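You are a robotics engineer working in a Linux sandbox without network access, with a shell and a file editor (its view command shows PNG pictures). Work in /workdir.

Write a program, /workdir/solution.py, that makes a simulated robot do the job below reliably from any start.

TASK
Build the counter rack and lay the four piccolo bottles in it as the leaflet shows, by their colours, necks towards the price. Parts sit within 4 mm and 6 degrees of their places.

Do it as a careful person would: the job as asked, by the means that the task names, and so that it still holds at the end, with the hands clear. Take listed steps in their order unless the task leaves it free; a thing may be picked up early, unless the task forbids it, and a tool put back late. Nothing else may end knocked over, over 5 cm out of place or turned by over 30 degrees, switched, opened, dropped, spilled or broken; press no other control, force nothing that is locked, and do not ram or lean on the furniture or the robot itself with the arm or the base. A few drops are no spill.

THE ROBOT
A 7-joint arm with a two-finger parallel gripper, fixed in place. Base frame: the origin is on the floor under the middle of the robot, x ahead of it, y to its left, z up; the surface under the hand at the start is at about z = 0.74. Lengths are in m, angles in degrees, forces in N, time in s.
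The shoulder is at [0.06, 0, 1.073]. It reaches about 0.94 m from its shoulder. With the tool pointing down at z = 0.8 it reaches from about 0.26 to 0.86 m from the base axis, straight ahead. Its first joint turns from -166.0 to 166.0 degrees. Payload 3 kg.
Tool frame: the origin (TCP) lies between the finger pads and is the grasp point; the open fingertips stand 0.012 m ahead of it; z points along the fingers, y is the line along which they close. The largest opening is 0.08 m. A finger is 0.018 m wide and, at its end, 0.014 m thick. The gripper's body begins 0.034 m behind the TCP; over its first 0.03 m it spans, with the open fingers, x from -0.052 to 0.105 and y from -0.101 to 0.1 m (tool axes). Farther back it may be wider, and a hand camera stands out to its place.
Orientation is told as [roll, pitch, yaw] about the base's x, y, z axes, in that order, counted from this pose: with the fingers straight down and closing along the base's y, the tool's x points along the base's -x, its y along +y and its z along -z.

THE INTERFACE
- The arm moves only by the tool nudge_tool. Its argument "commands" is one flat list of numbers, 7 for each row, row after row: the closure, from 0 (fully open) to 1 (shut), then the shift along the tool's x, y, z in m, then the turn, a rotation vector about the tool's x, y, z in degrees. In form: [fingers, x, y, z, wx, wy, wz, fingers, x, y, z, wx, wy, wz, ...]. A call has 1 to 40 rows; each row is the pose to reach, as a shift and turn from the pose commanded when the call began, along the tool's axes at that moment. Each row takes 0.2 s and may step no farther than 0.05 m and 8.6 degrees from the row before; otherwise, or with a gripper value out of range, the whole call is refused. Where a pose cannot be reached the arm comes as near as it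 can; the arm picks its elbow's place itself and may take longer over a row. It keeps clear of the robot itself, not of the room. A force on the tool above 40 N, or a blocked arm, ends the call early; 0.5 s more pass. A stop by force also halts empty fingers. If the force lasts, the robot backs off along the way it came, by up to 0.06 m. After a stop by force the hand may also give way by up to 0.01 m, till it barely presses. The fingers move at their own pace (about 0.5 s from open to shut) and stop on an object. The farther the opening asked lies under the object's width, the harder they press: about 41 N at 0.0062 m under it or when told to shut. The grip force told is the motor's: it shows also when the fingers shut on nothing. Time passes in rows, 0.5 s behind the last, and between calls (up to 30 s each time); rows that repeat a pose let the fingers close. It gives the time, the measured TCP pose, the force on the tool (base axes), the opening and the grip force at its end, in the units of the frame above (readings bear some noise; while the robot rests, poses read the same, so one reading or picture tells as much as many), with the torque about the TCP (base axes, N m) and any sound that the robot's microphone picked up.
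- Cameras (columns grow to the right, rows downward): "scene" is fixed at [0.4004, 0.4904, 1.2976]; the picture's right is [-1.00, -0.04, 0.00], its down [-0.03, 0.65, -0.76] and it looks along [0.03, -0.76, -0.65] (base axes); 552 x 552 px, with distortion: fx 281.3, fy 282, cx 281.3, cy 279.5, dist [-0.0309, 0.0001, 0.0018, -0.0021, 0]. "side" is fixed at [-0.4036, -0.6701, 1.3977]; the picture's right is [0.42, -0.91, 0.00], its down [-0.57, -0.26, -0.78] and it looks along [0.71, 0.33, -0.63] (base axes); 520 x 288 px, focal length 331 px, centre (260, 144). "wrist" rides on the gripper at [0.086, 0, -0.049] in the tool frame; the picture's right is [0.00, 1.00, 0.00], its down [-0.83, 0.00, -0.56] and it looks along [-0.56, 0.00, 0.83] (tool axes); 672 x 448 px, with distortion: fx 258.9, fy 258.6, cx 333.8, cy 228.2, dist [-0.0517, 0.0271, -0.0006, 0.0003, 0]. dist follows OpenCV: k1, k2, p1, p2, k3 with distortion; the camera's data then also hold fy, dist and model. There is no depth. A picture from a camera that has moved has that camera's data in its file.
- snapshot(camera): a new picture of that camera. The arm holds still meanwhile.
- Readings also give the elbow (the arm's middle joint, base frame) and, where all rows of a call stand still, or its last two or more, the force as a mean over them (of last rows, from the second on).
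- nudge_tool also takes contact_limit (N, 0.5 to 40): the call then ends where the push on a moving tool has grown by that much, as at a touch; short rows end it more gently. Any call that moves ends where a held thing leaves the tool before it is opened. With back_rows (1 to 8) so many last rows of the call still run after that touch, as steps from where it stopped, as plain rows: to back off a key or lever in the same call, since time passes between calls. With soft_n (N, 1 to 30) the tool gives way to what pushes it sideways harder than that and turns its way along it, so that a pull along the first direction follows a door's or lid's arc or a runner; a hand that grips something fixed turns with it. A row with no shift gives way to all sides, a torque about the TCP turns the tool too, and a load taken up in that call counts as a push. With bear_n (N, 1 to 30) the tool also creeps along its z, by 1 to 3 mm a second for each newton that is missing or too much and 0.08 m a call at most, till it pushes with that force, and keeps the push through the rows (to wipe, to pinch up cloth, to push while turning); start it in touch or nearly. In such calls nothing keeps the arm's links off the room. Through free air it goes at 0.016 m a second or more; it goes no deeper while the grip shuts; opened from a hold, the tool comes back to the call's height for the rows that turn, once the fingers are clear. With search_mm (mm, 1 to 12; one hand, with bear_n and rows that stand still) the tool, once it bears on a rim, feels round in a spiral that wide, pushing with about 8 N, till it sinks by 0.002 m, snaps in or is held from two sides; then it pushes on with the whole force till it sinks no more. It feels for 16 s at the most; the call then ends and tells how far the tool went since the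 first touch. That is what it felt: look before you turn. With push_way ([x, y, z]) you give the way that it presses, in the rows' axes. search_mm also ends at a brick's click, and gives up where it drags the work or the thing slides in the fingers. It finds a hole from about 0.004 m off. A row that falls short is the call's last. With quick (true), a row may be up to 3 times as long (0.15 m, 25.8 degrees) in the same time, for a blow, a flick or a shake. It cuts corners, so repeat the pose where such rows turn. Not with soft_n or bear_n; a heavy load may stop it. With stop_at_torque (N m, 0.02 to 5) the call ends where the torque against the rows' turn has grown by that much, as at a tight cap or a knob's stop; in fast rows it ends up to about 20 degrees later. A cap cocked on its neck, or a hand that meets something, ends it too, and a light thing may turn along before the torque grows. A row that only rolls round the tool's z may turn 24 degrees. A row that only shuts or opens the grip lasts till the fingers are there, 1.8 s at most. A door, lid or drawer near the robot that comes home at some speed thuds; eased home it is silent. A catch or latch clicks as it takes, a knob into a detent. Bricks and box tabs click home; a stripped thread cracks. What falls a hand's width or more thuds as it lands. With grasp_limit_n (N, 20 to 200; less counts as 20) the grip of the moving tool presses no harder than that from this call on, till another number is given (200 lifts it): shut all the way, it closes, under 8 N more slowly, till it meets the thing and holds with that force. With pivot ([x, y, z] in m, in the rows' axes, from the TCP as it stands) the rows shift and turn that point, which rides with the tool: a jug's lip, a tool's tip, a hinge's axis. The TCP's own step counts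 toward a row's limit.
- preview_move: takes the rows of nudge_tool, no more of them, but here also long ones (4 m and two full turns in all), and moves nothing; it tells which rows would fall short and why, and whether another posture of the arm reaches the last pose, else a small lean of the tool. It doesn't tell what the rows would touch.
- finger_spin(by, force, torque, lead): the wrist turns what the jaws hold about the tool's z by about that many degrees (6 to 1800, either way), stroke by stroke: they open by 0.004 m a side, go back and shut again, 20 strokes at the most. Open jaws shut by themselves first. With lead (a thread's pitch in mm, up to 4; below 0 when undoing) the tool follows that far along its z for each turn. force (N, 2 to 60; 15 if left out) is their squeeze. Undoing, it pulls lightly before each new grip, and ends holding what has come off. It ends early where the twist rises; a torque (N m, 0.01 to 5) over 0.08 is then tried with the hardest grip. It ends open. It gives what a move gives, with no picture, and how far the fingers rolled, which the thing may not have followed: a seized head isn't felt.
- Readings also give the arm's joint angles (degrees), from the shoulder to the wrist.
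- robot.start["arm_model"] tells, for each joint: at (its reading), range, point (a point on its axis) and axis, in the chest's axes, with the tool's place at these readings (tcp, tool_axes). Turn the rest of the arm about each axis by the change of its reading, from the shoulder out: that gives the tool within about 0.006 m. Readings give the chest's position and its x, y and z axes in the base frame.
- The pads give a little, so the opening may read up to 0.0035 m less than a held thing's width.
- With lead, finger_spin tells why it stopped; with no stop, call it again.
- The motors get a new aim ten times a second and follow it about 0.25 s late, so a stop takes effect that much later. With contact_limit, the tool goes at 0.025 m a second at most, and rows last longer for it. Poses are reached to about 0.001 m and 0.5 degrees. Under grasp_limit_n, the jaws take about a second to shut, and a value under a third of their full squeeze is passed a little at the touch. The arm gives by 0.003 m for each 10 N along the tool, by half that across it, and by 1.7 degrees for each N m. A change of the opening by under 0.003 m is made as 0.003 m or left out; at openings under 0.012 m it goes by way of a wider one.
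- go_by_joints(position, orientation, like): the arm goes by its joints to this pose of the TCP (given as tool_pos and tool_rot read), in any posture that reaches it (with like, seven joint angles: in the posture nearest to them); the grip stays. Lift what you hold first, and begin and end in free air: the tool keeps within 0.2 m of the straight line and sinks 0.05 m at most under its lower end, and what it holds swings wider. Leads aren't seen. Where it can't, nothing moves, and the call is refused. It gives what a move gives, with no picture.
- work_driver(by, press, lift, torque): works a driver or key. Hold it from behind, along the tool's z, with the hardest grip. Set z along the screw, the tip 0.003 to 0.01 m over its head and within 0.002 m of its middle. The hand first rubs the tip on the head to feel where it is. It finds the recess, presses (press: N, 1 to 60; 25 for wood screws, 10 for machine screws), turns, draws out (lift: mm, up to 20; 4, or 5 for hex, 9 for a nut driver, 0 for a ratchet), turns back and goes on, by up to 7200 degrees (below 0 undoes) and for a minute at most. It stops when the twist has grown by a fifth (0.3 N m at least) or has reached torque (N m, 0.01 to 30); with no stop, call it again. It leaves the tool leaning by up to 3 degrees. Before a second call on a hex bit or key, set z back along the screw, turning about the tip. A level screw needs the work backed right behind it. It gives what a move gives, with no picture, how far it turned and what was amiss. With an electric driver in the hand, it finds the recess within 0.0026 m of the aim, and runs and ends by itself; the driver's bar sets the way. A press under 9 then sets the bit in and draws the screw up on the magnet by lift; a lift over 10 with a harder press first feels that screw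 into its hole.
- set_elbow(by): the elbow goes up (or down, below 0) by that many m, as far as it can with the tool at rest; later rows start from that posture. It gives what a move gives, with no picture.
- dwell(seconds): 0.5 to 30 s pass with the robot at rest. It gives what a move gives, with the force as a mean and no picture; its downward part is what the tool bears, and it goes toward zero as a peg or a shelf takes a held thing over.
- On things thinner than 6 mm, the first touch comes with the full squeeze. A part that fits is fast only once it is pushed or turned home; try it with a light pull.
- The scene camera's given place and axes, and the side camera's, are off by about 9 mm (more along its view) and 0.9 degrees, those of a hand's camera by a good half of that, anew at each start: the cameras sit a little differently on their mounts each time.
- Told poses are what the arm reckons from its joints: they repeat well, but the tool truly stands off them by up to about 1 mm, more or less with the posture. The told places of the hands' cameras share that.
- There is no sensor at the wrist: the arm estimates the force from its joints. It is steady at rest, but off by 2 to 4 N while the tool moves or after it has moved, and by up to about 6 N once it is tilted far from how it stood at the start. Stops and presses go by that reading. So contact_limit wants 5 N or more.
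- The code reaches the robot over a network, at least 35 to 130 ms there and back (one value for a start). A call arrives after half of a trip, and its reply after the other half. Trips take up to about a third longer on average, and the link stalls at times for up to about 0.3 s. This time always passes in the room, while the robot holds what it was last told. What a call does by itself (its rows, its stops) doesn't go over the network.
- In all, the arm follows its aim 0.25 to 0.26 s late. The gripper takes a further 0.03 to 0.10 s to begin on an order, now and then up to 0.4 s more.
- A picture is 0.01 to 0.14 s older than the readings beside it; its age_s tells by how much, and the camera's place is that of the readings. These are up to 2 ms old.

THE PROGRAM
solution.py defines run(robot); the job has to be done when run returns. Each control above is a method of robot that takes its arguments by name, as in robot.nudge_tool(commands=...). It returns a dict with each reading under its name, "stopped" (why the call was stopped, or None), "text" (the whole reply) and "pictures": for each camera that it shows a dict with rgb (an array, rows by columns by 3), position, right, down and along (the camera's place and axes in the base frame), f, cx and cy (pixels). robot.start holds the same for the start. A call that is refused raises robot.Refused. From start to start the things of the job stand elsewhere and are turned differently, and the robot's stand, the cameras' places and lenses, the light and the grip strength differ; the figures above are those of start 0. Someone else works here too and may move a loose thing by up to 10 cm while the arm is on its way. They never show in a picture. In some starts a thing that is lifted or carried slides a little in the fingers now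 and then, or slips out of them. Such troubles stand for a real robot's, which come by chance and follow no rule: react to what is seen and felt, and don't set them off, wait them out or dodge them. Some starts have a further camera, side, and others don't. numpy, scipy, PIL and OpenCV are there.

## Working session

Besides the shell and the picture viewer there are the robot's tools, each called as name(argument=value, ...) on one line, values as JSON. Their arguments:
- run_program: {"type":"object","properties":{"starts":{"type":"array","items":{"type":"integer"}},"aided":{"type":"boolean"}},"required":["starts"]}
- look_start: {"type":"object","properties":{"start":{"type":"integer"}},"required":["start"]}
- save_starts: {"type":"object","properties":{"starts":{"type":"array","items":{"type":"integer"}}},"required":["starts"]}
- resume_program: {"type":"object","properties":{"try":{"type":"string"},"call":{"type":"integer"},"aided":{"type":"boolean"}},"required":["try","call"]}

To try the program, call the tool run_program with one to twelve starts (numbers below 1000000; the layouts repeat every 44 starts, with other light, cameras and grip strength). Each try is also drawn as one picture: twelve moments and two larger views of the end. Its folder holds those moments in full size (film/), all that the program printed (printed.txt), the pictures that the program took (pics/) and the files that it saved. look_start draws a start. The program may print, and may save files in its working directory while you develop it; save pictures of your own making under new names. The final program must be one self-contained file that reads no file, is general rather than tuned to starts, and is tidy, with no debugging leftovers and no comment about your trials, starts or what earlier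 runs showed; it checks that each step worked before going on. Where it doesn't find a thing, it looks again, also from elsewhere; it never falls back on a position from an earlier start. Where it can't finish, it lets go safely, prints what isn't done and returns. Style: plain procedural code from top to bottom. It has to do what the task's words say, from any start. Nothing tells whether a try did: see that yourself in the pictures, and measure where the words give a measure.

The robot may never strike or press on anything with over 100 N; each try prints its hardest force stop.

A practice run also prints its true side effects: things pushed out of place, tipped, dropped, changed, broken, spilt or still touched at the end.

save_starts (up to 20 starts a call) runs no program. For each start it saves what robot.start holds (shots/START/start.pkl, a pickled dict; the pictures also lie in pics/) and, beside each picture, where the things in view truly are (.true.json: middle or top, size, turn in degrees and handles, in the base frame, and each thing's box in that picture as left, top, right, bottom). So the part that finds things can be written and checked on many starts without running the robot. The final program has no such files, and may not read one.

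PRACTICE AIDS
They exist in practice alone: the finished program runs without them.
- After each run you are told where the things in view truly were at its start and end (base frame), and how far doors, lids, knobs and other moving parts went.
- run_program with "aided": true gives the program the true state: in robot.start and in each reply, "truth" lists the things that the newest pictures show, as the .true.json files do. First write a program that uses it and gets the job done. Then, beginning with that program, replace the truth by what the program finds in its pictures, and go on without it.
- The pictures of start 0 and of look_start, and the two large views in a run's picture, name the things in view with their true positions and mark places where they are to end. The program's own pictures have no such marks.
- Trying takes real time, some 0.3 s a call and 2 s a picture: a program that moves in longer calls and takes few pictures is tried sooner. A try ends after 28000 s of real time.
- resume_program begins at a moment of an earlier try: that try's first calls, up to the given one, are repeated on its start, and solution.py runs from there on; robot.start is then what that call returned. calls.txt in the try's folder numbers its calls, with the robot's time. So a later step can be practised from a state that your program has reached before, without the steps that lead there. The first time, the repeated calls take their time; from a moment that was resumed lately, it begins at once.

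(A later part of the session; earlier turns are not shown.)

```bash
cd /workdir && python - <<'EOF'
L=[l.split() for l in open('runs/067_start459/calls.txt')]
import glob
P=sorted(int(f.split('/')[-1][:3]) for f in glob.glob('runs/067_start459/pics/*wrist.png'))[1:]
p=0;out=[];k=0
for l in L:
    t=float(l[1])
    if l[3]=='snapshot': out.append(f"\n{l[0]}:PIC{P[k]}"); k+=1
    else: out.append(f"{round(t-p,1)}{'' if l[3]=='nudge_tool' else l[3]}")
    p=t
print(' '.join(out[105:260]))
EOF
```

```text
106:PIC128 3.3 3.3 0.9 
110:PIC132 1.5 3.0 2.6 
114:PIC137 1.4 1.5 
117:PIC140 1.2 2.2 0.9 1.0 1.7 1.0 1.5 
125:PIC149 1.5 
127:PIC151 3.0 1.3 
130:PIC155 3.8 
132:PIC157 3.7 
134:PIC159 30.0 
136:PIC162 11.5 
138:PIC164 15.3 7.0 
141:PIC168 1.4 2.2 0.9 1.0 2.5 
147:PIC174 1.4 1.5 
150:PIC178 1.4 1.5 1.0 
154:PIC182 2.0 1.0 0.9 
158:PIC186 1.3 0.9 1.0 2.1 1.8 1.5 1.4 
166:PIC195 4.1 2.2 7.0 
170:PIC199 1.4 2.2 1.0 1.0 2.3 
176:PIC206 1.5 1.5 
179:PIC209 1.6 3.1 
182:PIC212 2.3 1.1 0.9 
186:PIC216 1.3 0.9 1.0 2.2 1.3 1.6 1.3 
194:PIC225 3.6 2.7 8.8 
198:PIC230 1.2 2.2 0.9 1.0 2.3 
204:PIC236 0.9 1.5 
207:PIC239 1.5 1.8 1.1 
211:PIC243 1.1 0.9 1.0 0.9 1.0 3.0 1.3 1.6 1.3 1.4 1.1 1.6 3.3 
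225:PIC258 6.0 1.5 9.1 
229:PIC263 1.4 2.5 0.9 0.9 2.6 
235:PIC269 1.4 1.6 
238:PIC272 1.7 4.9 4.0 
242:PIC276 2.3 0.9 1.0 
246:PIC281 1.5 1.0 1.8 2.5 17.0 1.7 1.6 1.5 
255:PIC291 2.2 4.9 1.4 9.1 
260:PIC296
```

```bash
cd /workdir && cat > solution.py <<'EOF'
def run(robot):
    print(robot.start["text"][:900])
EOF
```

```text
(no output)
```

resume_program(try="067_start459", call=205)

```text
start 459: the program ran to its end; ended at 402 s after 0 calls; force stops 1, the hardest at 40 N; side effects: cr post is still touched; picture: runs/071_start459/film.png
truly, at the start (base frame, m): rack plinth middle [0.332, 0.37, 0.767], turned -134.0 degrees; rack post middle [0.576, 0.316, 0.798], turned -54.0 degrees; rack post middle [0.61, 0.267, 0.798], turned -54.0 degrees; rack post middle [0.645, 0.219, 0.798], turned -54.0 degrees; rack post middle [0.68, 0.17, 0.798], turned -54.0 degrees; low cradle rail middle [0.564, 0.206, 0.762], turned 106.0 degrees; tall cradle rail middle [0.482, 0.138, 0.768], turned -54.0 degrees; piccolo bottle middle [0.119, 0.554, 0.775], turned 41.0 degrees; piccolo bottle middle [0.063, 0.505, 0.775], turned 41.0 degrees; piccolo bottle middle [0.175, 0.602, 0.775], turned 41.0 degrees; piccolo bottle middle [0.231, 0.651, 0.775], turned 41.0 degrees; parts board middle [0.547, 0.185, 0.754], turned -54.0 degrees
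truly, at the end (base frame, m): rack plinth middle [0.332, 0.37, 0.767], turned -134.0 degrees; rack post middle [0.442, 0.402, 0.807], turned -55.0 degrees; rack post middle [0.583, 0.349, 0.762], turned 72.0 degrees; rack post middle [0.222, 0.338, 0.807], turned -14.0 degrees; rack post middle [0.36, 0.481, 0.807], turned -69.0 degrees; low cradle rail middle [0.564, 0.206, 0.762], turned 106.0 degrees; tall cradle rail middle [0.482, 0.139, 0.768], turned -54.0 degrees; piccolo bottle middle [0.119, 0.554, 0.775], turned 41.0 degrees; piccolo bottle middle [0.063, 0.506, 0.775], turned 41.0 degrees; piccolo bottle middle [0.307, 0.339, 0.796], turned -134.0 degrees; piccolo bottle middle [0.363, 0.396, 0.796], turned -134.0 degrees; parts board middle [0.547, 0.185, 0.754], turned -54.0 degrees; leaflet middle [0.463, 0.719, 0.873], turned -35.0 degrees
t: 402.1
tool_pos: [0.5841, 0.3435, 0.7793]
tool_rot: [7.0, -12.0, 81.1]
wrist_force: [-0.7, -1.3, -1.3]
mean force: [-8.0, -4.84, 16.79]
ft_torque: [0.03, -0.05, -0.06]
grip_width: 0.0591
gripper_force: 6.9
joint angles: [43.6, 40.0, -12.4, 107.9, 38.5, 35.9, -79.7]
elbow: [0.2641, 0.17, 1.2629]
joints allow a turn about the tool's z of: [210.0, -190.0]
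chest position: [-0.0003, -0.0001, 1.0732]
chest axes: [[1.0, 0.0, 0.0002], [0.0, 1.0, 0.0001], [-0.0002, -0.0001, 1.0]]
stops so far: 1, the hardest at 40 N
stopped in row 1: the force on the tool passed its limit at 40 N (the readings are from after the stop); the commanded pose is now the measured one
```

```bash
cd /workdir && ./build.sh
```

```text
1484 solution.py
```

```bash
cd /workdir && python - <<'EOF'
import sys; sys.path.insert(0,'/workdir/tmp')
from sub import *
sub('src/e_plan.py','''    for holder in state.emptied if ways else []:
        if any(overlaps(SimpleNamespace(kind="post", pose=holder), other, 0.02) for other in state.loose if other is not post):
            continue
''','''    for holder in state.emptied if ways else []:
        stood = SimpleNamespace(kind="post", pose=holder)
        if any(overlaps(stood, other, 0.02) for other in state.loose if other is not post):
            continue
''')
EOF
awk 'length>125{print FILENAME": "FNR}' src/*.py; ./build.sh tmp/devhook.py tmp/restore.py tmp/rest_data.py
```

```text
1573 solution.py
```

resume_program(try="067_start460", call=250, aided=true)

```text
start 460: the program ran to its end; ended at 872 s after 278 calls; force stops 0; side effects: none; picture: runs/072_start460/film.png
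truly, at the start (base frame, m): rack plinth middle [0.347, 0.368, 0.767], turned -35.0 degrees; rack post middle [0.587, 0.282, 0.798], turned -35.0 degrees; rack post middle [0.636, 0.247, 0.798], turned -35.0 degrees; rack post middle [0.685, 0.213, 0.798], turned -35.0 degrees; rack post middle [0.734, 0.178, 0.798], turned -35.0 degrees; low cradle rail middle [0.619, 0.198, 0.762], turned 151.0 degrees; tall cradle rail middle [0.57, 0.085, 0.768], turned 151.0 degrees; piccolo bottle middle [0.108, 0.584, 0.775], turned 54.0 degrees; piccolo bottle middle [0.064, 0.525, 0.775], turned 54.0 degrees; piccolo bottle middle [0.151, 0.644, 0.775], turned 54.0 degrees; piccolo bottle middle [0.195, 0.704, 0.775], turned 54.0 degrees; parts board middle [0.13, 0.612, 0.747], turned -36.0 degrees
truly, at the end (base frame, m): rack plinth middle [0.347, 0.368, 0.767], turned -35.0 degrees; rack post middle [0.462, 0.358, 0.807], turned -68.0 degrees; rack post middle [0.396, 0.265, 0.807], turned -3.0 degrees; rack post middle [0.233, 0.379, 0.807], turned -165.0 degrees; rack post middle [0.298, 0.472, 0.807], turned 50.0 degrees; low cradle rail middle [0.38, 0.415, 0.849], turned -35.0 degrees; tall cradle rail middle [0.315, 0.322, 0.855], turned -35.0 degrees; piccolo bottle middle [0.382, 0.348, 0.876], turned -35.0 degrees; piccolo bottle middle [0.382, 0.348, 0.796], turned -35.0 degrees; piccolo bottle middle [0.316, 0.394, 0.876], turned -35.0 degrees; piccolo bottle middle [0.317, 0.395, 0.796], turned -35.0 degrees; leaflet middle [0.616, 0.604, 0.873], turned -41.0 degrees; parts board middle [0.603, 0.148, 0.754], turned -35.0 degrees
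placed 10 pics 46 cpu 39 err 1 0 0 1 1 1 0 1 1 0
```

```bash
cd /workdir && r=$(ls -d runs/*_start460 | tail -1); grep -n "put_back\|line_up\|best_plan\|> pick\|< pick\|> place\|park\|TRUTH\|lower_into" $r/log.txt | cut -c1-180 | head -44
```

```text
3:  TRUTH parts board [0.13, 0.612, 0.747] -36.0 0 663
45: < best_plan plan 17.0 #4 o0.036000000000000004 post(583.4 218.5 772.1 | 90.0 0.0 151.7) m+0.07/109s inhand(22.1 0.0 20.4 | -50.0 -0.0 -90.0)  
46: > pick plan 17.0 #4 o0.036000000000000004 post(583.4 218.5 772.1 | 90.0 0.0 151.7) m+0.07/109s inhand(22.1 0.0 20.4 | -50.0 -0.0 -90.0)
64: < pick True cpu0.3 
65: > place 4
128:  < line_up None  
129:  > put_back
134:   > lower_into (568.1 189.7 775.3 | 180.0 -37.6 60.7)
136:   < lower_into True cpu0.0 
140:  < put_back None cpu0.0 
168: < best_plan plan -7.3 #None o0.036000000000000004 post(584.8 217.7 771.6 | -15.4 89.0 45.7) m+0.05/149s inhand(17.7 0.0 17.8 | -50.0 -0.0 -90.0)  
169: > pick plan -7.3 #None o0.036000000000000004 post(584.8 217.7 771.6 | -15.4 89.0 45.7) m+0.05/149s inhand(17.7 0.0 17.8 | -50.0 -0.0 -90.0)
186: < pick True cpu0.3 
187: > park plan -7.3 #None o0.036000000000000004 post(584.0 215.4 771.6 | -24.3 89.4 36.5) m+0.05/149s inhand(17.7 0.0 17.8 | -50.0 -0.0 -90.0)
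195:  > put_back
201:   > lower_into (587.2 280.6 823.5 | 178.3 49.6 -136.8)
203:   < lower_into True cpu0.0 
207:  < put_back None cpu0.0 
208: < park None cpu0.2 
215:  TRUTH rack post [0.587, 0.281, 0.798] 170.0 0 38
226: < best_plan plan -1.2 #4 o0.036000000000000004 post(587.9 283.1 798.2 | -180.0 -0.0 -45.0) m+0.13/44s inhand(0.0 0.0 17.0 | 0.0 0.0 105.0)  
227: > pick plan -1.2 #4 o0.036000000000000004 post(587.9 283.1 798.2 | -180.0 -0.0 -45.0) m+0.13/44s inhand(0.0 0.0 17.0 | 0.0 0.0 105.0)
244: < pick True cpu0.3 
245: > place 4
263:  < line_up (233.7 380.1 825.0 | 180.0 0.1 -110.1)  
264:  > lower_into (233.7 380.1 825.0 | 180.0 0.1 -110.1)
266:  < lower_into True cpu0.0 
270:  TRUTH rack post [0.233, 0.379, 0.807] -165.0 0 22
277: < best_plan plan 6.9 #6 o0.026999999999999996 low rail(620.5 200.6 747.4 | -0.0 -0.1 151.2) m+0.15/179 inhand(0.0 -0.0 17.0 | 180.0 0.0 -0.0)  
278: > pick plan 6.9 #6 o0.026999999999999996 low rail(620.5 200.6 747.4 | -0.0 -0.1 151.2) m+0.15/179 inhand(0.0 -0.0 17.0 | 180.0 0.0 -0.0)
296: < pick True cpu0.3 
297: > place 6
314:  < line_up (378.9 414.6 852.5 | -180.0 0.4 -35.1)  
315:  > lower_into (378.9 414.6 852.5 | -180.0 0.4 -35.1)
317:  < lower_into True cpu0.0 
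321:  TRUTH low cradle rail [0.38, 0.415, 0.849] -35.0 0 21
328: < best_plan plan 5.1 #7 o0.036 tall rail(571.2 85.7 748.1 | -0.4 0.0 150.6) m+0.17/212 inhand(-0.0 -0.0 23.0 | 180.0 0.0 -0.0)  
329: > pick plan 5.1 #7 o0.036 tall rail(571.2 85.7 748.1 | -0.4 0.0 150.6) m+0.17/212 inhand(-0.0 -0.0 23.0 | 180.0 0.0 -0.0)
346: < pick True cpu0.3 
347: > place 7
366:  < line_up (313.6 322.2 858.5 | 179.9 -0.2 -34.8)  
367:  > lower_into (313.6 322.2 858.5 | 179.9 -0.2 -34.8)
369:  < lower_into True cpu0.0 
373:  TRUTH tall cradle rail [0.315, 0.322, 0.855] -35.0 0 21
```

```bash
cd /workdir && python - <<'EOF'
import sys; sys.path.insert(0,'/workdir/tmp')
from sub import *
subf('src/f_work.py','put_back','''
def put_back():
    """Sets the held part down at its home, as a rule where it was taken from, or else on whatever lies below."""
    home, opening = state.held.home @ np.linalg.inv(state.held.pose), state.held.release
    arrived = travel(shifted(home, UP * 0.03), exact=True)
    if not arrived and holding():
        unwind()
        arrived = travel(shifted(home, UP * 0.03), exact=True)
    if arrived and holding():
        lower_into(home)
    elif holding():
        move(shifted(state.hand, UP * (TABLE - state.hand[2, 3])), stride=0.01, contact_limit=8)
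    let_go(opening)
''')
EOF
./build.sh tmp/devhook.py; cat tmp/dg.sh
```

```text
1561 solution.py
#!/bin/bash
# digest of a run with mishaps
for d in "$@"; do echo "== $d"; grep -E 'DROP|left the tool|> pick.*[0-9]s inhand|< (pick|place|lower_into|measure_hold) False|line_up None|roll_over|^      [a-z].*[0-9]s$|TRUTH.* (8[0-9]|9[0-9]|1[0-7][0-9]|[2-7][0-9]) [0-9]+$|best_plan None|> park|passed its limit|blocked|put_back|search_mm|find_rack' $d/log.txt | grep -v 'TRUTH piccolo.* 90 [0-9]*$' | sed -E 's/ q \[[^]]*\]//; s/ cpu[0-9.]+//; s/\] t .*STOP stopped in row [0-9]+:/]/; s/\] t .*search_mm.*/] search/' | cut -c1-125 | uniq | head -${N:-40}; done
```

run_program(starts=[471,472,473,474,475,476,477,478,479,480], aided=true)

```text
start 471: the program ran to its end; ended at 448 s after 303 calls; force stops 0; side effects: none; picture: runs/073_start471/film.png
truly, at the start (base frame, m): rack plinth middle [0.418, 0.331, 0.767], turned 61.0 degrees; rack post middle [0.635, 0.269, 0.798], turned -46.0 degrees; rack post middle [0.677, 0.226, 0.798], turned -46.0 degrees; rack post middle [0.719, 0.183, 0.798], turned -46.0 degrees; rack post middle [0.761, 0.14, 0.798], turned -46.0 degrees; low cradle rail middle [0.522, 0.053, 0.762], turned -43.0 degrees; tall cradle rail middle [0.569, 0.078, 0.768], turned -46.0 degrees; piccolo bottle middle [0.192, 0.505, 0.775], turned 53.0 degrees; piccolo bottle middle [0.147, 0.446, 0.775], turned 53.0 degrees; piccolo bottle middle [0.237, 0.564, 0.775], turned 53.0 degrees; piccolo bottle middle [0.281, 0.623, 0.775], turned 53.0 degrees; parts board middle [0.626, 0.134, 0.754], turned -46.0 degrees; parts board middle [0.215, 0.532, 0.747], turned -37.0 degrees; leaflet middle [0.604, 0.627, 0.873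], turned -38.0 degrees
truly, at the end (base frame, m): rack plinth middle [0.418, 0.331, 0.767], turned 61.0 degrees; rack post middle [0.517, 0.39, 0.807], turned -10.0 degrees; rack post middle [0.418, 0.446, 0.807], turned -5.0 degrees; rack post middle [0.419, 0.216, 0.807], turned -31.0 degrees; rack post middle [0.32, 0.272, 0.807], turned -12.0 degrees; low cradle rail middle [0.369, 0.359, 0.849], turned -119.0 degrees; tall cradle rail middle [0.468, 0.303, 0.855], turned 60.0 degrees; piccolo bottle middle [0.396, 0.298, 0.796], turned 61.0 degrees; piccolo bottle middle [0.435, 0.367, 0.796], turned 61.0 degrees; piccolo bottle middle [0.395, 0.298, 0.876], turned 60.0 degrees; piccolo bottle middle [0.435, 0.368, 0.876], turned 60.0 degrees; parts board middle [0.629, 0.136, 0.754], turned -46.0 degrees; leaflet middle [0.604, 0.627, 0.873], turned -38.0 degrees
placed 10 pics 71 cpu 47 err 1 1 1 1 0 1 1 0 0 1

start 472: the program ran to its end; ended at 461 s after 317 calls; force stops 0; side effects: none; picture: runs/073_start472/film.png
truly, at the start (base frame, m): rack plinth middle [0.381, 0.385, 0.767], turned 24.0 degrees; rack post middle [0.642, 0.278, 0.798], turned -42.0 degrees; rack post middle [0.686, 0.238, 0.798], turned -42.0 degrees; rack post middle [0.731, 0.197, 0.798], turned -42.0 degrees; rack post middle [0.775, 0.157, 0.798], turned -42.0 degrees; low cradle rail middle [0.648, 0.151, 0.762], turned -42.0 degrees; tall cradle rail middle [0.588, 0.084, 0.768], turned -42.0 degrees; piccolo bottle middle [0.176, 0.606, 0.775], turned 43.0 degrees; piccolo bottle middle [0.122, 0.555, 0.775], turned 43.0 degrees; piccolo bottle middle [0.23, 0.656, 0.775], turned 43.0 degrees; piccolo bottle middle [0.284, 0.707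, 0.775], turned 43.0 degrees; parts board middle [0.641, 0.143, 0.754], turned -42.0 degrees
truly, at the end (base frame, m): rack plinth middle [0.381, 0.385, 0.767], turned 24.0 degrees; rack post middle [0.449, 0.477, 0.807], turned -14.0 degrees; rack post middle [0.495, 0.373, 0.807], turned 6.0 degrees; rack post middle [0.313, 0.292, 0.807], turned -5.0 degrees; rack post middle [0.266, 0.397, 0.807], turned 14.0 degrees; low cradle rail middle [0.357, 0.437, 0.849], turned 24.0 degrees; tall cradle rail middle [0.404, 0.333, 0.855], turned 24.0 degrees; piccolo bottle middle [0.343, 0.372, 0.796], turned 24.0 degrees; piccolo bottle middle [0.416, 0.404, 0.796], turned 24.0 degrees; piccolo bottle middle [0.342, 0.372, 0.876], turned 24.0 degrees; piccolo bottle middle [0.416, 0.405, 0.876], turned 24.0 degrees; leaflet middle [0.68, 0.626, 0.873], turned -37.0 degrees; parts board middle [0.641, 0.143, 0.754], turned -42.0 degrees
placed 10 pics 75 cpu 49 err 0 1 1 1 0 1 1 0 1 0

start 473: the program ran to its end; ended at 433 s after 304 calls; force stops 0; side effects: none; picture: runs/073_start473/film.png
truly, at the start (base frame, m): rack plinth middle [0.514, -0.008, 0.767], turned 59.0 degrees; rack post middle [0.57, -0.24, 0.798], turned -86.0 degrees; rack post middle [0.574, -0.3, 0.798], turned -86.0 degrees; rack post middle [0.578, -0.36, 0.798], turned -86.0 degrees; rack post middle [0.582, -0.42, 0.798], turned -86.0 degrees; low cradle rail middle [0.486, -0.336, 0.762], turned -86.0 degrees; tall cradle rail middle [0.369, -0.338, 0.768], turned 95.0 degrees; piccolo bottle middle [0.432, 0.3, 0.775], turned -2.0 degrees; piccolo bottle middle [0.358, 0.302, 0.775], turned -2.0 degrees; piccolo bottle middle [0.506, 0.298,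 0.775], turned -2.0 degrees; piccolo bottle middle [0.58, 0.296, 0.775], turned -2.0 degrees; parts board middle [0.468, 0.297, 0.747], turned -92.0 degrees
truly, at the end (base frame, m): rack plinth middle [0.514, -0.008, 0.767], turned 59.0 degrees; rack post middle [0.613, 0.049, 0.807], turned -46.0 degrees; rack post middle [0.512, -0.123, 0.807], turned -57.0 degrees; rack post middle [0.516, 0.107, 0.807], turned -37.0 degrees; rack post middle [0.414, -0.065, 0.807], turned -34.0 degrees; low cradle rail middle [0.465, 0.021, 0.849], turned 59.0 degrees; tall cradle rail middle [0.563, -0.037, 0.855], turned -121.0 degrees; piccolo bottle middle [0.531, 0.028, 0.876], turned 59.0 degrees; piccolo bottle middle [0.491, -0.041, 0.876], turned 59.0 degrees; piccolo bottle middle [0.531, 0.028, 0.796], turned 59.0 degrees; piccolo bottle middle [0.49, -0.04, 0.796], turned 59.0 degrees; leaflet middle [0.772, 0.043, 0.873], turned -95.0 degrees; parts board middle [0.476, -0.337, 0.754], turned -86.0 degrees
placed 10 pics 71 cpu 50 err 0 0 1 1 1 2 0 0 1 0

start 474: the program ran to its end; ended at 484 s after 314 calls; force stops 0; side effects: none; picture: runs/073_start474/film.png
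truly, at the start (base frame, m): rack plinth middle [0.319, 0.387, 0.767], turned 108.0 degrees; rack post middle [0.549, 0.319, 0.798], turned -42.0 degrees; rack post middle [0.593, 0.279, 0.798], turned -42.0 degrees; rack post middle [0.638, 0.239, 0.798], turned -42.0 degrees; rack post middle [0.683, 0.199, 0.798], turned -42.0 degrees; low cradle rail middle [0.515, 0.164, 0.762], turned -41.0 degrees; tall cradle rail middle [0.496, 0.125, 0.768], turned -42.0 degrees; piccolo bottle middle [0.077, 0.602, 0.775], turned 51.0 degrees; piccolo bottle middle [0.03, 0.545, 0.775], turned 51.0 degrees; piccolo bottle middle [0.124, 0.66, 0.775], turned 51.0 degrees; piccolo bottle middle [0.171, 0.717, 0.775], turned 51.0 degrees; parts board middle [0.549, 0.184, 0.754], turned -42.0 degrees
truly, at the end (base frame, m): rack plinth middle [0.319, 0.387, 0.767], turned 108.0 degrees; rack post middle [0.341, 0.499, 0.807], turned 4.0 degrees; rack post middle [0.404, 0.309, 0.807], turned -7.0 degrees; rack post middle [0.234, 0.464, 0.807], turned 14.0 degrees; rack post middle [0.296, 0.274, 0.807], turned 3.0 degrees; low cradle rail middle [0.265, 0.369, 0.849], turned -72.0 degrees; tall cradle rail middle [0.373, 0.405, 0.855], turned 108.0 degrees; piccolo bottle middle [0.303, 0.424, 0.876], turned 108.0 degrees; piccolo bottle middle [0.328, 0.348, 0.876], turned 108.0 degrees; piccolo bottle middle [0.304, 0.424, 0.796], turned 108.0 degrees; piccolo bottle middle [0.329, 0.348, 0.796], turned 108.0 degrees; parts board middle [0.549, 0.184, 0.754], turned -42.0 degrees; leaflet middle [0.531, 0.661, 0.873], turned -49.0 degrees
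placed 10 pics 73 cpu 46 err 1 1 0 1 1 1 0 0 1 0

start 475: the program ran to its end; ended at 426 s after 292 calls; force stops 0; side effects: none; picture: runs/073_start475/film.png
truly, at the start (base frame, m): rack plinth middle [0.363, 0.489, 0.767], turned -142.0 degrees; rack post middle [0.593, 0.366, 0.798], turned -51.0 degrees; rack post middle [0.631, 0.319, 0.798], turned -51.0 degrees; rack post middle [0.669, 0.273, 0.798], turned -51.0 degrees; rack post middle [0.707, 0.226, 0.798], turned -51.0 degrees; low cradle rail middle [0.58, 0.239, 0.762], turned -51.0 degrees; tall cradle rail middle [0.497, 0.165, 0.768], turned 126.0 degrees; piccolo bottle middle [0.095, 0.696, 0.775], turned 47.0 degrees; piccolo bottle middle [0.045, 0.641, 0.775], turned 47.0 degrees; piccolo bottle middle [0.145, 0.75, 0.775], turned 47.0 degrees; piccolo bottle middle [0.196, 0.805, 0.775], turned 47.0 degrees
truly, at the end (base frame, m): rack plinth middle [0.363, 0.489, 0.767], turned -142.0 degrees; rack post middle [0.406, 0.595, 0.807], turned -47.0 degrees; rack post middle [0.477, 0.505, 0.807], turned -12.0 degrees; rack post middle [0.248, 0.472, 0.807], turned -7.0 degrees; rack post middle [0.319, 0.383, 0.807], turned -17.0 degrees; low cradle rail middle [0.398, 0.444, 0.849], turned 38.0 degrees; tall cradle rail middle [0.327, 0.534, 0.855], turned -142.0 degrees; piccolo bottle middle [0.396, 0.511, 0.796], turned -142.0 degrees; piccolo bottle middle [0.334, 0.461, 0.796], turned -142.0 degrees; piccolo bottle middle [0.396, 0.511, 0.876], turned -142.0 degrees; piccolo bottle middle [0.332, 0.463, 0.876], turned -142.0 degrees; leaflet middle [0.571, 0.728, 0.873], turned -41.0 degrees; parts board middle [0.572, 0.233, 0.754], turned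 -51.0 degrees
placed 10 pics 69 cpu 46 err 1 0 1 1 1 1 0 1 1 3

start 476: the program ran to its end; ended at 439 s after 300 calls; force stops 0; side effects: none; picture: runs/073_start476/film.png
truly, at the start (base frame, m): rack plinth middle [0.353, 0.423, 0.767], turned -171.0 degrees; rack post middle [0.56, 0.301, 0.798], turned -47.0 degrees; rack post middle [0.601, 0.257, 0.798], turned -47.0 degrees; rack post middle [0.642, 0.214, 0.798], turned -47.0 degrees; rack post middle [0.683, 0.17, 0.798], turned -47.0 degrees; low cradle rail middle [0.556, 0.174, 0.762], turned -47.0 degrees; tall cradle rail middle [0.49, 0.113, 0.768], turned -47.0 degrees; piccolo bottle middle [0.09, 0.636, 0.775], turned 47.0 degrees; piccolo bottle middle [0.039, 0.581, 0.775], turned 47.0 degrees; piccolo bottle middle [0.14, 0.69, 0.775], turned 47.0 degrees; piccolo bottle middle [0.19, 0.744, 0.775], turned 47.0 degrees; parts board middle [0.549, 0.167, 0.754], turned -47.0 degrees
truly, at the end (base frame, m): rack plinth middle [0.353, 0.423, 0.767], turned -171.0 degrees; rack post middle [0.443, 0.494, 0.807], turned 6.0 degrees; rack post middle [0.46, 0.382, 0.807], turned -19.0 degrees; rack post middle [0.246, 0.464, 0.807], turned 17.0 degrees; rack post middle [0.263, 0.352, 0.807], turned -38.0 degrees; low cradle rail middle [0.361, 0.367, 0.849], turned 9.0 degrees; tall cradle rail middle [0.344, 0.48, 0.855], turned 9.0 degrees; piccolo bottle middle [0.314, 0.413, 0.876], turned -171.0 degrees; piccolo bottle middle [0.393, 0.426, 0.876], turned -171.0 degrees; piccolo bottle middle [0.314, 0.414, 0.796], turned -171.0 degrees; piccolo bottle middle [0.393, 0.426, 0.796], turned -171.0 degrees; leaflet middle [0.531, 0.671, 0.873], turned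 -44.0 degrees; parts board middle [0.549, 0.167, 0.754], turned -47.0 degrees
placed 10 pics 69 cpu 45 err 1 1 1 1 1 1 1 1 1 0

start 477: the program ran to its end; ended at 441 s after 304 calls; force stops 0; side effects: none; picture: runs/073_start477/film.png
truly, at the start (base frame, m): rack plinth middle [0.399, 0.447, 0.767], turned 127.0 degrees; rack post middle [0.636, 0.392, 0.798], turned -45.0 degrees; rack post middle [0.678, 0.35, 0.798], turned -45.0 degrees; rack post middle [0.72, 0.307, 0.798], turned -45.0 degrees; rack post middle [0.763, 0.265, 0.798], turned -45.0 degrees; low cradle rail middle [0.635, 0.265, 0.762], turned -45.0 degrees; tall cradle rail middle [0.56, 0.177, 0.768], turned -37.0 degrees; piccolo bottle middle [0.17, 0.647, 0.775], turned 46.0 degrees; piccolo bottle middle [0.119, 0.594, 0.775], turned 46.0 degrees; piccolo bottle middle [0.221, 0.701, 0.775], turned 46.0 degrees; piccolo bottle middle [0.272, 0.754, 0.775], turned 46.0 degrees
truly, at the end (base frame, m): rack plinth middle [0.399, 0.447, 0.767], turned 127.0 degrees; rack post middle [0.383, 0.561, 0.807], turned -27.0 degrees; rack post middle [0.505, 0.401, 0.807], turned 8.0 degrees; rack post middle [0.414, 0.333, 0.807], turned 13.0 degrees; rack post middle [0.293, 0.492, 0.807], turned 17.0 degrees; low cradle rail middle [0.354, 0.412, 0.849], turned 127.0 degrees; tall cradle rail middle [0.444, 0.481, 0.855], turned 127.0 degrees; piccolo bottle middle [0.421, 0.413, 0.796], turned 127.0 degrees; piccolo bottle middle [0.372, 0.476, 0.796], turned 127.0 degrees; piccolo bottle middle [0.421, 0.413, 0.876], turned 128.0 degrees; piccolo bottle middle [0.372, 0.477, 0.876], turned 128.0 degrees; parts board middle [0.628, 0.258, 0.754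], turned -45.0 degrees; leaflet middle [0.669, 0.687, 0.873], turned -46.0 degrees
placed 10 pics 69 cpu 45 err 1 1 0 1 1 1 1 1 1 1

start 478: the program ran to its end; ended at 478 s after 305 calls; force stops 0; side effects: none; picture: runs/073_start478/film.png
truly, at the start (base frame, m): rack plinth middle [0.386, 0.467, 0.767], turned -103.0 degrees; rack post middle [0.577, 0.347, 0.798], turned -43.0 degrees; rack post middle [0.621, 0.306, 0.798], turned -43.0 degrees; rack post middle [0.665, 0.265, 0.798], turned -43.0 degrees; rack post middle [0.708, 0.224, 0.798], turned -43.0 degrees; low cradle rail middle [0.581, 0.22, 0.762], turned -43.0 degrees; tall cradle rail middle [0.506, 0.145, 0.768], turned -52.0 degrees; piccolo bottle middle [0.089, 0.668, 0.775], turned 55.0 degrees; piccolo bottle middle [0.047, 0.608, 0.775], turned 55.0 degrees; piccolo bottle middle [0.132, 0.729, 0.775], turned 55.0 degrees; piccolo bottle middle [0.175, 0.789, 0.775], turned 55.0 degrees; parts board middle [0.112, 0.696, 0.747], turned -35.0 degrees
truly, at the end (base frame, m): rack plinth middle [0.386, 0.467, 0.767], turned -103.0 degrees; rack post middle [0.353, 0.577, 0.807], turned 15.0 degrees; rack post middle [0.418, 0.356, 0.807], turned -25.0 degrees; rack post middle [0.307, 0.383, 0.807], turned -20.0 degrees; rack post middle [0.464, 0.551, 0.807], turned -61.0 degrees; low cradle rail middle [0.441, 0.454, 0.849], turned 77.0 degrees; tall cradle rail middle [0.331, 0.48, 0.855], turned 77.0 degrees; piccolo bottle middle [0.398, 0.505, 0.796], turned -103.0 degrees; piccolo bottle middle [0.38, 0.427, 0.796], turned -103.0 degrees; piccolo bottle middle [0.4, 0.505, 0.876], turned -103.0 degrees; piccolo bottle middle [0.382,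 0.427, 0.876], turned -103.0 degrees; leaflet middle [0.64, 0.629, 0.873], turned -48.0 degrees; parts board middle [0.574, 0.213, 0.754], turned -43.0 degrees
placed 10 pics 72 cpu 53 err 1 1 1 1 0 1 1 1 1 1

start 479: the program ran to its end; ended at 418 s after 302 calls; force stops 0; side effects: none; picture: runs/073_start479/film.png
truly, at the start (base frame, m): rack plinth middle [0.525, 0.36, 0.767], turned -78.0 degrees; rack post middle [0.702, 0.236, 0.798], turned -45.0 degrees; rack post middle [0.745, 0.194, 0.798], turned -45.0 degrees; rack post middle [0.787, 0.152, 0.798], turned -45.0 degrees; rack post middle [0.829, 0.109, 0.798], turned -45.0 degrees; low cradle rail middle [0.702, 0.109, 0.762], turned -45.0 degrees; tall cradle rail middle [0.639, 0.045, 0.768], turned -45.0 degrees; piccolo bottle middle [0.254, 0.524, 0.775], turned 47.0 degrees; piccolo bottle middle [0.204, 0.47, 0.775], turned 47.0 degrees; piccolo bottle middle [0.305, 0.579, 0.775], turned 47.0 degrees; piccolo bottle middle [0.355, 0.633, 0.775], turned 47.0 degrees; parts board middle [0.695, 0.102, 0.754], turned -45.0 degrees
truly, at the end (base frame, m): rack plinth middle [0.525, 0.36, 0.767], turned -78.0 degrees; rack post middle [0.559, 0.469, 0.807], turned -8.0 degrees; rack post middle [0.448, 0.445, 0.807], turned -19.0 degrees; rack post middle [0.602, 0.274, 0.807], turned 16.0 degrees; rack post middle [0.491, 0.25, 0.807], turned -25.0 degrees; low cradle rail middle [0.581, 0.372, 0.849], turned 102.0 degrees; tall cradle rail middle [0.469, 0.348, 0.855], turned 103.0 degrees; piccolo bottle middle [0.537, 0.322, 0.876], turned -78.0 degrees; piccolo bottle middle [0.52, 0.4, 0.876], turned -78.0 degrees; piccolo bottle middle [0.537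, 0.321, 0.796], turned -78.0 degrees; piccolo bottle middle [0.52, 0.4, 0.796], turned -78.0 degrees; leaflet middle [0.761, 0.524, 0.873], turned -47.0 degrees; parts board middle [0.695, 0.102, 0.754], turned -45.0 degrees
placed 10 pics 71 cpu 47 err 1 1 1 0 1 1 0 0 1 0

start 480: the program ran to its end; ended at 429 s after 302 calls; force stops 0; side effects: none; picture: runs/073_start480/film.png
truly, at the start (base frame, m): rack plinth middle [0.414, 0.341, 0.767], turned -113.0 degrees; rack post middle [0.672, 0.281, 0.798], turned -43.0 degrees; rack post middle [0.715, 0.239, 0.798], turned -43.0 degrees; rack post middle [0.759, 0.198, 0.798], turned -43.0 degrees; rack post middle [0.803, 0.157, 0.798], turned -43.0 degrees; low cradle rail middle [0.661, 0.16, 0.762], turned 130.0 degrees; tall cradle rail middle [0.632, 0.081, 0.768], turned -32.0 degrees; piccolo bottle middle [0.211, 0.555, 0.775], turned 54.0 degrees; piccolo bottle middle [0.167, 0.496, 0.775], turned 54.0 degrees; piccolo bottle middle [0.255, 0.615, 0.775], turned 54.0 degrees; piccolo bottle middle [0.298, 0.674, 0.775], turned 54.0 degrees; parts board middle [0.669, 0.146, 0.754], turned -43.0 degrees
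truly, at the end (base frame, m): rack plinth middle [0.414, 0.341, 0.767], turned -113.0 degrees; rack post middle [0.504, 0.412, 0.807], turned -30.0 degrees; rack post middle [0.427, 0.227, 0.807], turned -41.0 degrees; rack post middle [0.399, 0.455, 0.807], turned 9.0 degrees; rack post middle [0.323, 0.271, 0.807], turned -18.0 degrees; low cradle rail middle [0.466, 0.32, 0.849], turned -113.0 degrees; tall cradle rail middle [0.361, 0.364, 0.855], turned 67.0 degrees; piccolo bottle middle [0.401, 0.304, 0.876], turned -113.0 degrees; piccolo bottle middle [0.401, 0.303, 0.796], turned -113.0 degrees; piccolo bottle middle [0.433, 0.377, 0.876], turned -113.0 degrees; piccolo bottle middle [0.432, 0.377, 0.796], turned -113.0 degrees; parts board middle [0.669, 0.146, 0.754], turned -43.0 degrees; leaflet middle [0.625, 0.645, 0.873], turned -39.0 degrees
placed 10 pics 69 cpu 47 err 2 1 2 1 2 1 1 1 1 2
```

```bash
cd /workdir && N=8 tmp/dg.sh runs/073_start47[1-9] runs/073_start480 | grep -v find_rack; n=$(grep -n "> pick" runs/073_start475/log.txt | tail -1 | cut -d: -f1); sed -n "$n,\$p" runs/073_start475/log.txt | sed -E 's/ q \[[^]]*\]//' | cut -c1-170 | head -62
```

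```text
== runs/073_start471
 < pick False 
== runs/073_start472
  [240] the held thing left the tool; the commanded pose is now the measured one 
 < pick False 
  [282] the held thing left the tool; the commanded pose is now the measured one 
 < pick False 
== runs/073_start473
== runs/073_start474
  [196] the held thing left the tool; the commanded pose is now the measured one 
 < pick False 
== runs/073_start475
== runs/073_start476
== runs/073_start477
== runs/073_start478
      post(709.1 223.2 798.3 | -0.2 -0.5 0.1) m+0.04/105s
 > pick plan 0.3 #2 o0.036000000000000004 post(709.1 223.2 798.3 | -0.2 -0.5 0.1) m+0.04/105s inhand(0.0 0.0 17.0 | 180.0 0.0
 < pick False 
== runs/073_start479
== runs/073_start480
 > pick plan 13.9 #9 o0.061 green bottle(194.9 804.7 773.2 | 90.8 -0.1 48.3) m+0.20/81 inhand(7.9 0.0 -1.1 | -98.1 -7.9 -88.9)
  [262] t 376.9 2  [0.4187, 0.5002, 0.984] [-8.4, 0.8, -52.1] F [1.3, 0.2, -1.8] w 0.0796  
  [263] t 381.9 22  [0.2348, 0.7387, 0.983] [-8.2, -6.8, 102.4] F [-0.1, 0.1, -0.7] w 0.0796  
  [264] t 383.6 6  [0.1903, 0.7948, 0.9827] [-8.2, -8.5, 139.6] F [-0.3, 1.2, -1.1] w 0.0796  
  [265] t 385.2 5  [0.1904, 0.7943, 0.8459] [-7.9, -8.9, 139.4] F [-1.5, -0.1, 0.0] w 0.0796  
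  [266] pic 62
  < best_fit green bottle(194.7 805.5 774.8 | 89.7 -0.0 47.4) m+0.15/189  
  [267] t 386.8 3  [0.1903, 0.7944, 0.8463] [-7.9, -8.9, 139.4] F [-1.4, -0.3, 0.2] w 0.0605  
  [268] t 388.9 2 {'contact_limit': 14} [0.1892, 0.8035, 0.8143] [-8.1, -7.8, 138.6] F [-1.1, -0.3, 2.6] w 0.0605  
  [269] t 391.5 10 {'contact_limit': 12} [0.1893, 0.8107, 0.7745] [-8.3, -7.4, 138.7] F [-0.7, 0.7, -0.3] w 0.0605  
  [270] pic 63
  < best_fit green bottle(195.1 805.5 774.9 | 89.5 -0.1 47.4) m-0.16/163  
  [271] t 393.0 3  [0.1894, 0.8107, 0.7746] [-8.3, -7.4, 138.5] F [-1.7, 1.2, 0.0] w 0.0517  
  [272] t 394.6 5  [0.1892, 0.8104, 0.8091] [-8.2, -7.3, 138.5] F [-0.5, 1.1, -5.2] w 0.0517  
  [273] pic 64
   < best_fit green bottle(193.8 806.0 809.9 | 89.7 0.1 47.9) m-0.04/162  
  < measure_hold True  (6.3 -0.0 -1.6 | -97.7 -8.2 -89.4)
 < pick True cpu0.6 
 > place 9
   [274] t 396.4 5  [0.19, 0.8107, 0.9488] [-8.3, -7.3, 138.5] F [-0.3, 0.8, -4.9] w 0.0517  
   [275] t 401.3 22  [0.304, 0.535, 0.9488] [-2.1, -7.3, -10.1] F [-0.6, 1.2, -4.8] w 0.0517  
   [276] t 403.3 7  [0.337, 0.4562, 0.9485] [-0.1, -7.6, -52.4] F [-2.8, -0.1, -4.3] w 0.0517  
   [277] t 404.2 2  [0.3373, 0.4563, 0.9437] [-0.2, -7.5, -52.8] F [-2.0, 0.0, -2.6] w 0.0517  
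   [278] pic 65
    < best_fit green bottle(333.4 461.3 944.4 | 89.8 8.0 -142.4) m-0.07/161  
   < measure_hold True  (6.2 -0.0 -1.5 | -97.8 -8.1 -89.3)
   < best_fit rack(362.7 489.3 739.5 | 0.0 -0.1 -142.0) m+0.09/621  
   [279] t 406.1 4  [0.3374, 0.4565, 0.8966] [-0.4, -7.8, -52.3] F [0.0, 1.6, -3.9] w 0.0517  
   [280] pic 66
    < best_fit green bottle(333.5 461.5 897.3 | 90.1 7.7 -141.9) m-0.06/162  
   < measure_hold True  (6.2 -0.1 -1.6 | -97.7 -8.1 -89.3)
   < best_fit rack(362.3 488.8 739.3 | -0.0 -0.2 -142.0) m+0.04/753  
   [281] t 407.6 2  [0.3378, 0.4567, 0.8918] [-0.4, -7.8, -52.3] F [-0.3, 1.3, -3.8] w 0.0517  
  < line_up (337.7 456.3 874.8 | -179.6 7.7 127.6)  
  > lower_into (337.7 456.3 874.8 | -179.6 7.7 127.6)
   [282] t 409.8 8 {'contact_limit': 10} [0.3375, 0.4564, 0.8756] [-0.4, -7.6, -52.2] F [-1.4, 2.3, 3.7] w 0.0517  
  < lower_into True cpu0.0 
  [283] t 412.0 3  [0.3375, 0.4562, 0.8757] [-0.4, -7.7, -52.3] F [0.0, 1.7, 1.1] w 0.0615  
  [284] t 413.5 5  [0.3315, 0.4638, 0.947] [-0.4, -7.7, -52.3] F [-0.5, -0.5, -1.5] w 0.0615  
  [285] t 414.9 3  [0.3315, 0.4638, 0.947] [-0.4, -7.7, -52.3] F [-0.6, -0.4, -1.5] w 0.0796  
  TRUTH piccolo bottle [0.332, 0.463, 0.876] -142.0 90 13
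  [286] pic 67
  > check_place 9 [view]
   < best_fit green bottle(332.3 462.7 876.5 | 89.4 0.1 -141.9) m+0.10/186  
   < best_fit rack(362.5 489.0 739.2 | -0.0 -0.3 -142.0) m+0.10/1194  
  < check_place True cpu0.7 
 < place True cpu1.8 
 > inspect_rack
  [287] t 416.8 3  [0.3312, 0.464, 0.9898] [-0.4, -7.7, -52.3] F [-0.3, 1.6, 0.1] w 0.0796  
  [288] t 420.8 17  [0.3211, 0.549, 0.9897] [0.0, 11.7, 58.0] F [-0.7, 0.0, -0.2] w 0.0796  
  [289] pic 68
  [290] t 422.4 5  [0.4386, 0.4762, 0.9891] [-0.1, 12.0, 58.2] F [-0.9, 0.5, -0.1] w 0.0796  
  [291] pic 69
  < best_fit rack(362.5 489.4 738.5 | -0.0 -0.4 -142.0) m+0.16/1173  
  > check_place 8 [view, view]
   < best_fit pink bottle(396.5 511.9 875.2 | 89.6 0.1 -141.6) m+0.23/176  
   < best_fit rack(362.6 489.3 738.6 | 0.0 -0.4 -142.1) m+0.16/997  
  < check_place True cpu0.7 
  > check_place 9 [view, view]
   < best_fit green bottle(332.7 463.3 875.4 | 89.6 0.0 -141.8) m+0.31/207  
   < best_fit rack(362.5 489.3 738.8 | 0.0 -0.3 -142.1) m+0.18/968  
  < check_place True cpu0.8 
```

```bash
cd /workdir && for r in 471 478; do f=runs/073_start$r/log.txt; n=$(grep -n "< pick False" $f | head -1 | cut -d: -f1); sed -n "$((n-12)),$((n))p" $f | sed -E 's/ q \[[^]]*\]//' | cut -c1-150; done
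```

```text
  > check_place 6 [view]
   < best_fit low rail(370.1 359.4 835.2 | -0.2 0.2 60.6) m+0.12/237  
   < best_fit rack(419.3 330.7 739.1 | -0.1 0.4 60.5) m+0.12/642  
  < check_place True cpu0.3 
 < place True cpu0.9 
 < best_plan plan 3.7 #7 o0.036 tall rail(569.2 76.8 746.2 | 1.5 0.5 134.5) m+0.14/210 inhand(0.0 0.0 23.0 | 180.0 0.0 0.0)  
 > pick plan 3.7 #7 o0.036 tall rail(569.2 76.8 746.2 | 1.5 0.5 134.5) m+0.14/210 inhand(0.0 0.0 23.0 | 180.0 0.0 0.0)
  [206] t 292.8 2  [0.4034, 0.4176, 0.9359] [-0.1, 0.0, 60.5] F [0.1, -0.3, -2.1] w 0.0799  
  [207] t 296.6 16  [0.5704, 0.0798, 0.9348] [-1.9, -0.3, -45.5] F [-1.3, -0.1, -0.6] w 0.0799  
  [208] t 298.0 4  [0.571, 0.079, 0.845] [-1.2, -0.6, -45.5] F [-0.4, -1.7, 0.2] w 0.0799  
  [209] pic 50
  < best_fit tall rail(574.3 76.5 747.1 | 0.4 -1.2 134.3) m-0.15/359  
 < pick False cpu0.2 
   < best_fit low rail(441.4 453.5 836.0 | 0.3 -0.1 -103.4) m+0.04/346  
   < best_fit rack(385.9 466.3 738.9 | 0.3 -0.3 -103.3) m-0.00/831  
  < check_place True cpu0.5 
 < place True cpu1.3 
 < best_plan plan 4.9 #7 o0.036 tall rail(506.5 143.8 746.0 | -0.5 0.8 128.3) m+0.10/207 inhand(0.0 0.0 23.0 | 180.0 0.0 -0.0)  
 > pick plan 4.9 #7 o0.036 tall rail(506.5 143.8 746.0 | -0.5 0.8 128.3) m+0.10/207 inhand(0.0 0.0 23.0 | 180.0 0.0 -0.0)
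  [210] t 315.4 2  [0.4416, 0.4537, 0.9357] [0.9, -0.1, 76.7] F [0.8, -1.9, -0.5] w 0.0797  
  [211] t 319.8 19  [0.5056, 0.1445, 0.9363] [0.8, -0.9, -51.8] F [-1.0, -1.8, -1.2] w 0.0797  
  [212] t 321.2 4  [0.5048, 0.144, 0.844] [0.3, -1.0, -51.7] F [-1.1, -1.9, 0.4] w 0.0797  
  TRUTH tall cradle rail [0.553, 0.185, 0.768] -49.0 0 62
  [213] pic 51
  < best_fit tall rail(503.5 139.6 744.8 | -0.8 -0.1 128.2) m-0.47/365  
 < pick False cpu0.2 
```

```bash
cd /workdir && ./build.sh && python -m pyflakes solution.py; awk 'length>125{print FILENAME": "FNR}' solution.py; grep -n "open(\|pickle\|truth\|print(" solution.py; rm -rf tmp/src_v074; cp -r src tmp/src_v074; md5sum solution.py; cat tmp/ev.py tmp/ends.py
```

```text
1487 solution.py
1479:            print("The plinth was not found.")
1481:        print("A move was refused:", refusal)
1487:            print(f"Not done: step {number + 1}, a {kind}.")
5cea609a9a2af077a4eba68704fccc32  solution.py
import sys,numpy as np
# line: start plinthx plinthy yaw | 4 posts xy | low xy | tall xy | 4 bottles xy (mm)
for l in sys.stdin:
    v=[float(x) for x in l.split()]
    if not v: continue
    n,x,y,a=v[:4]; P=np.array(v[4:]).reshape(-1,2)-[x,y]; a=np.radians(a); L=P@np.array([[np.cos(a),-np.sin(a)],[np.sin(a),np.cos(a)]])
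    e=[np.hypot(abs(p[0])-100,abs(p[1])-57) for p in L[:4]]+[np.hypot(L[4,0],L[4,1]-57),np.hypot(L[5,0],L[5,1]+57)]+[np.hypot(abs(p[0])-40,p[1]-4) for p in L[6:]]
    print(int(n),'max %.1f'%max(e),np.round(e,1))
import sys,glob,cv2,numpy as np
ims=[]
for d in sys.argv[2:]:
    f=sorted(glob.glob(d+'/pics/*wrist.png'))[-1]; im=cv2.resize(cv2.imread(f)[:400,86:586],(400,320),interpolation=cv2.INTER_AREA)
    cv2.putText(im,d.split('start')[-1],(4,22),0,.8,(0,255,255),2); ims.append(im)
while len(ims)%4: ims.append(ims[0]*0)
cv2.imwrite(sys.argv[1],np.vstack([np.hstack(ims[i:i+4]) for i in range(0,len(ims),4)]))
python3.13: No module named pyflakes
```

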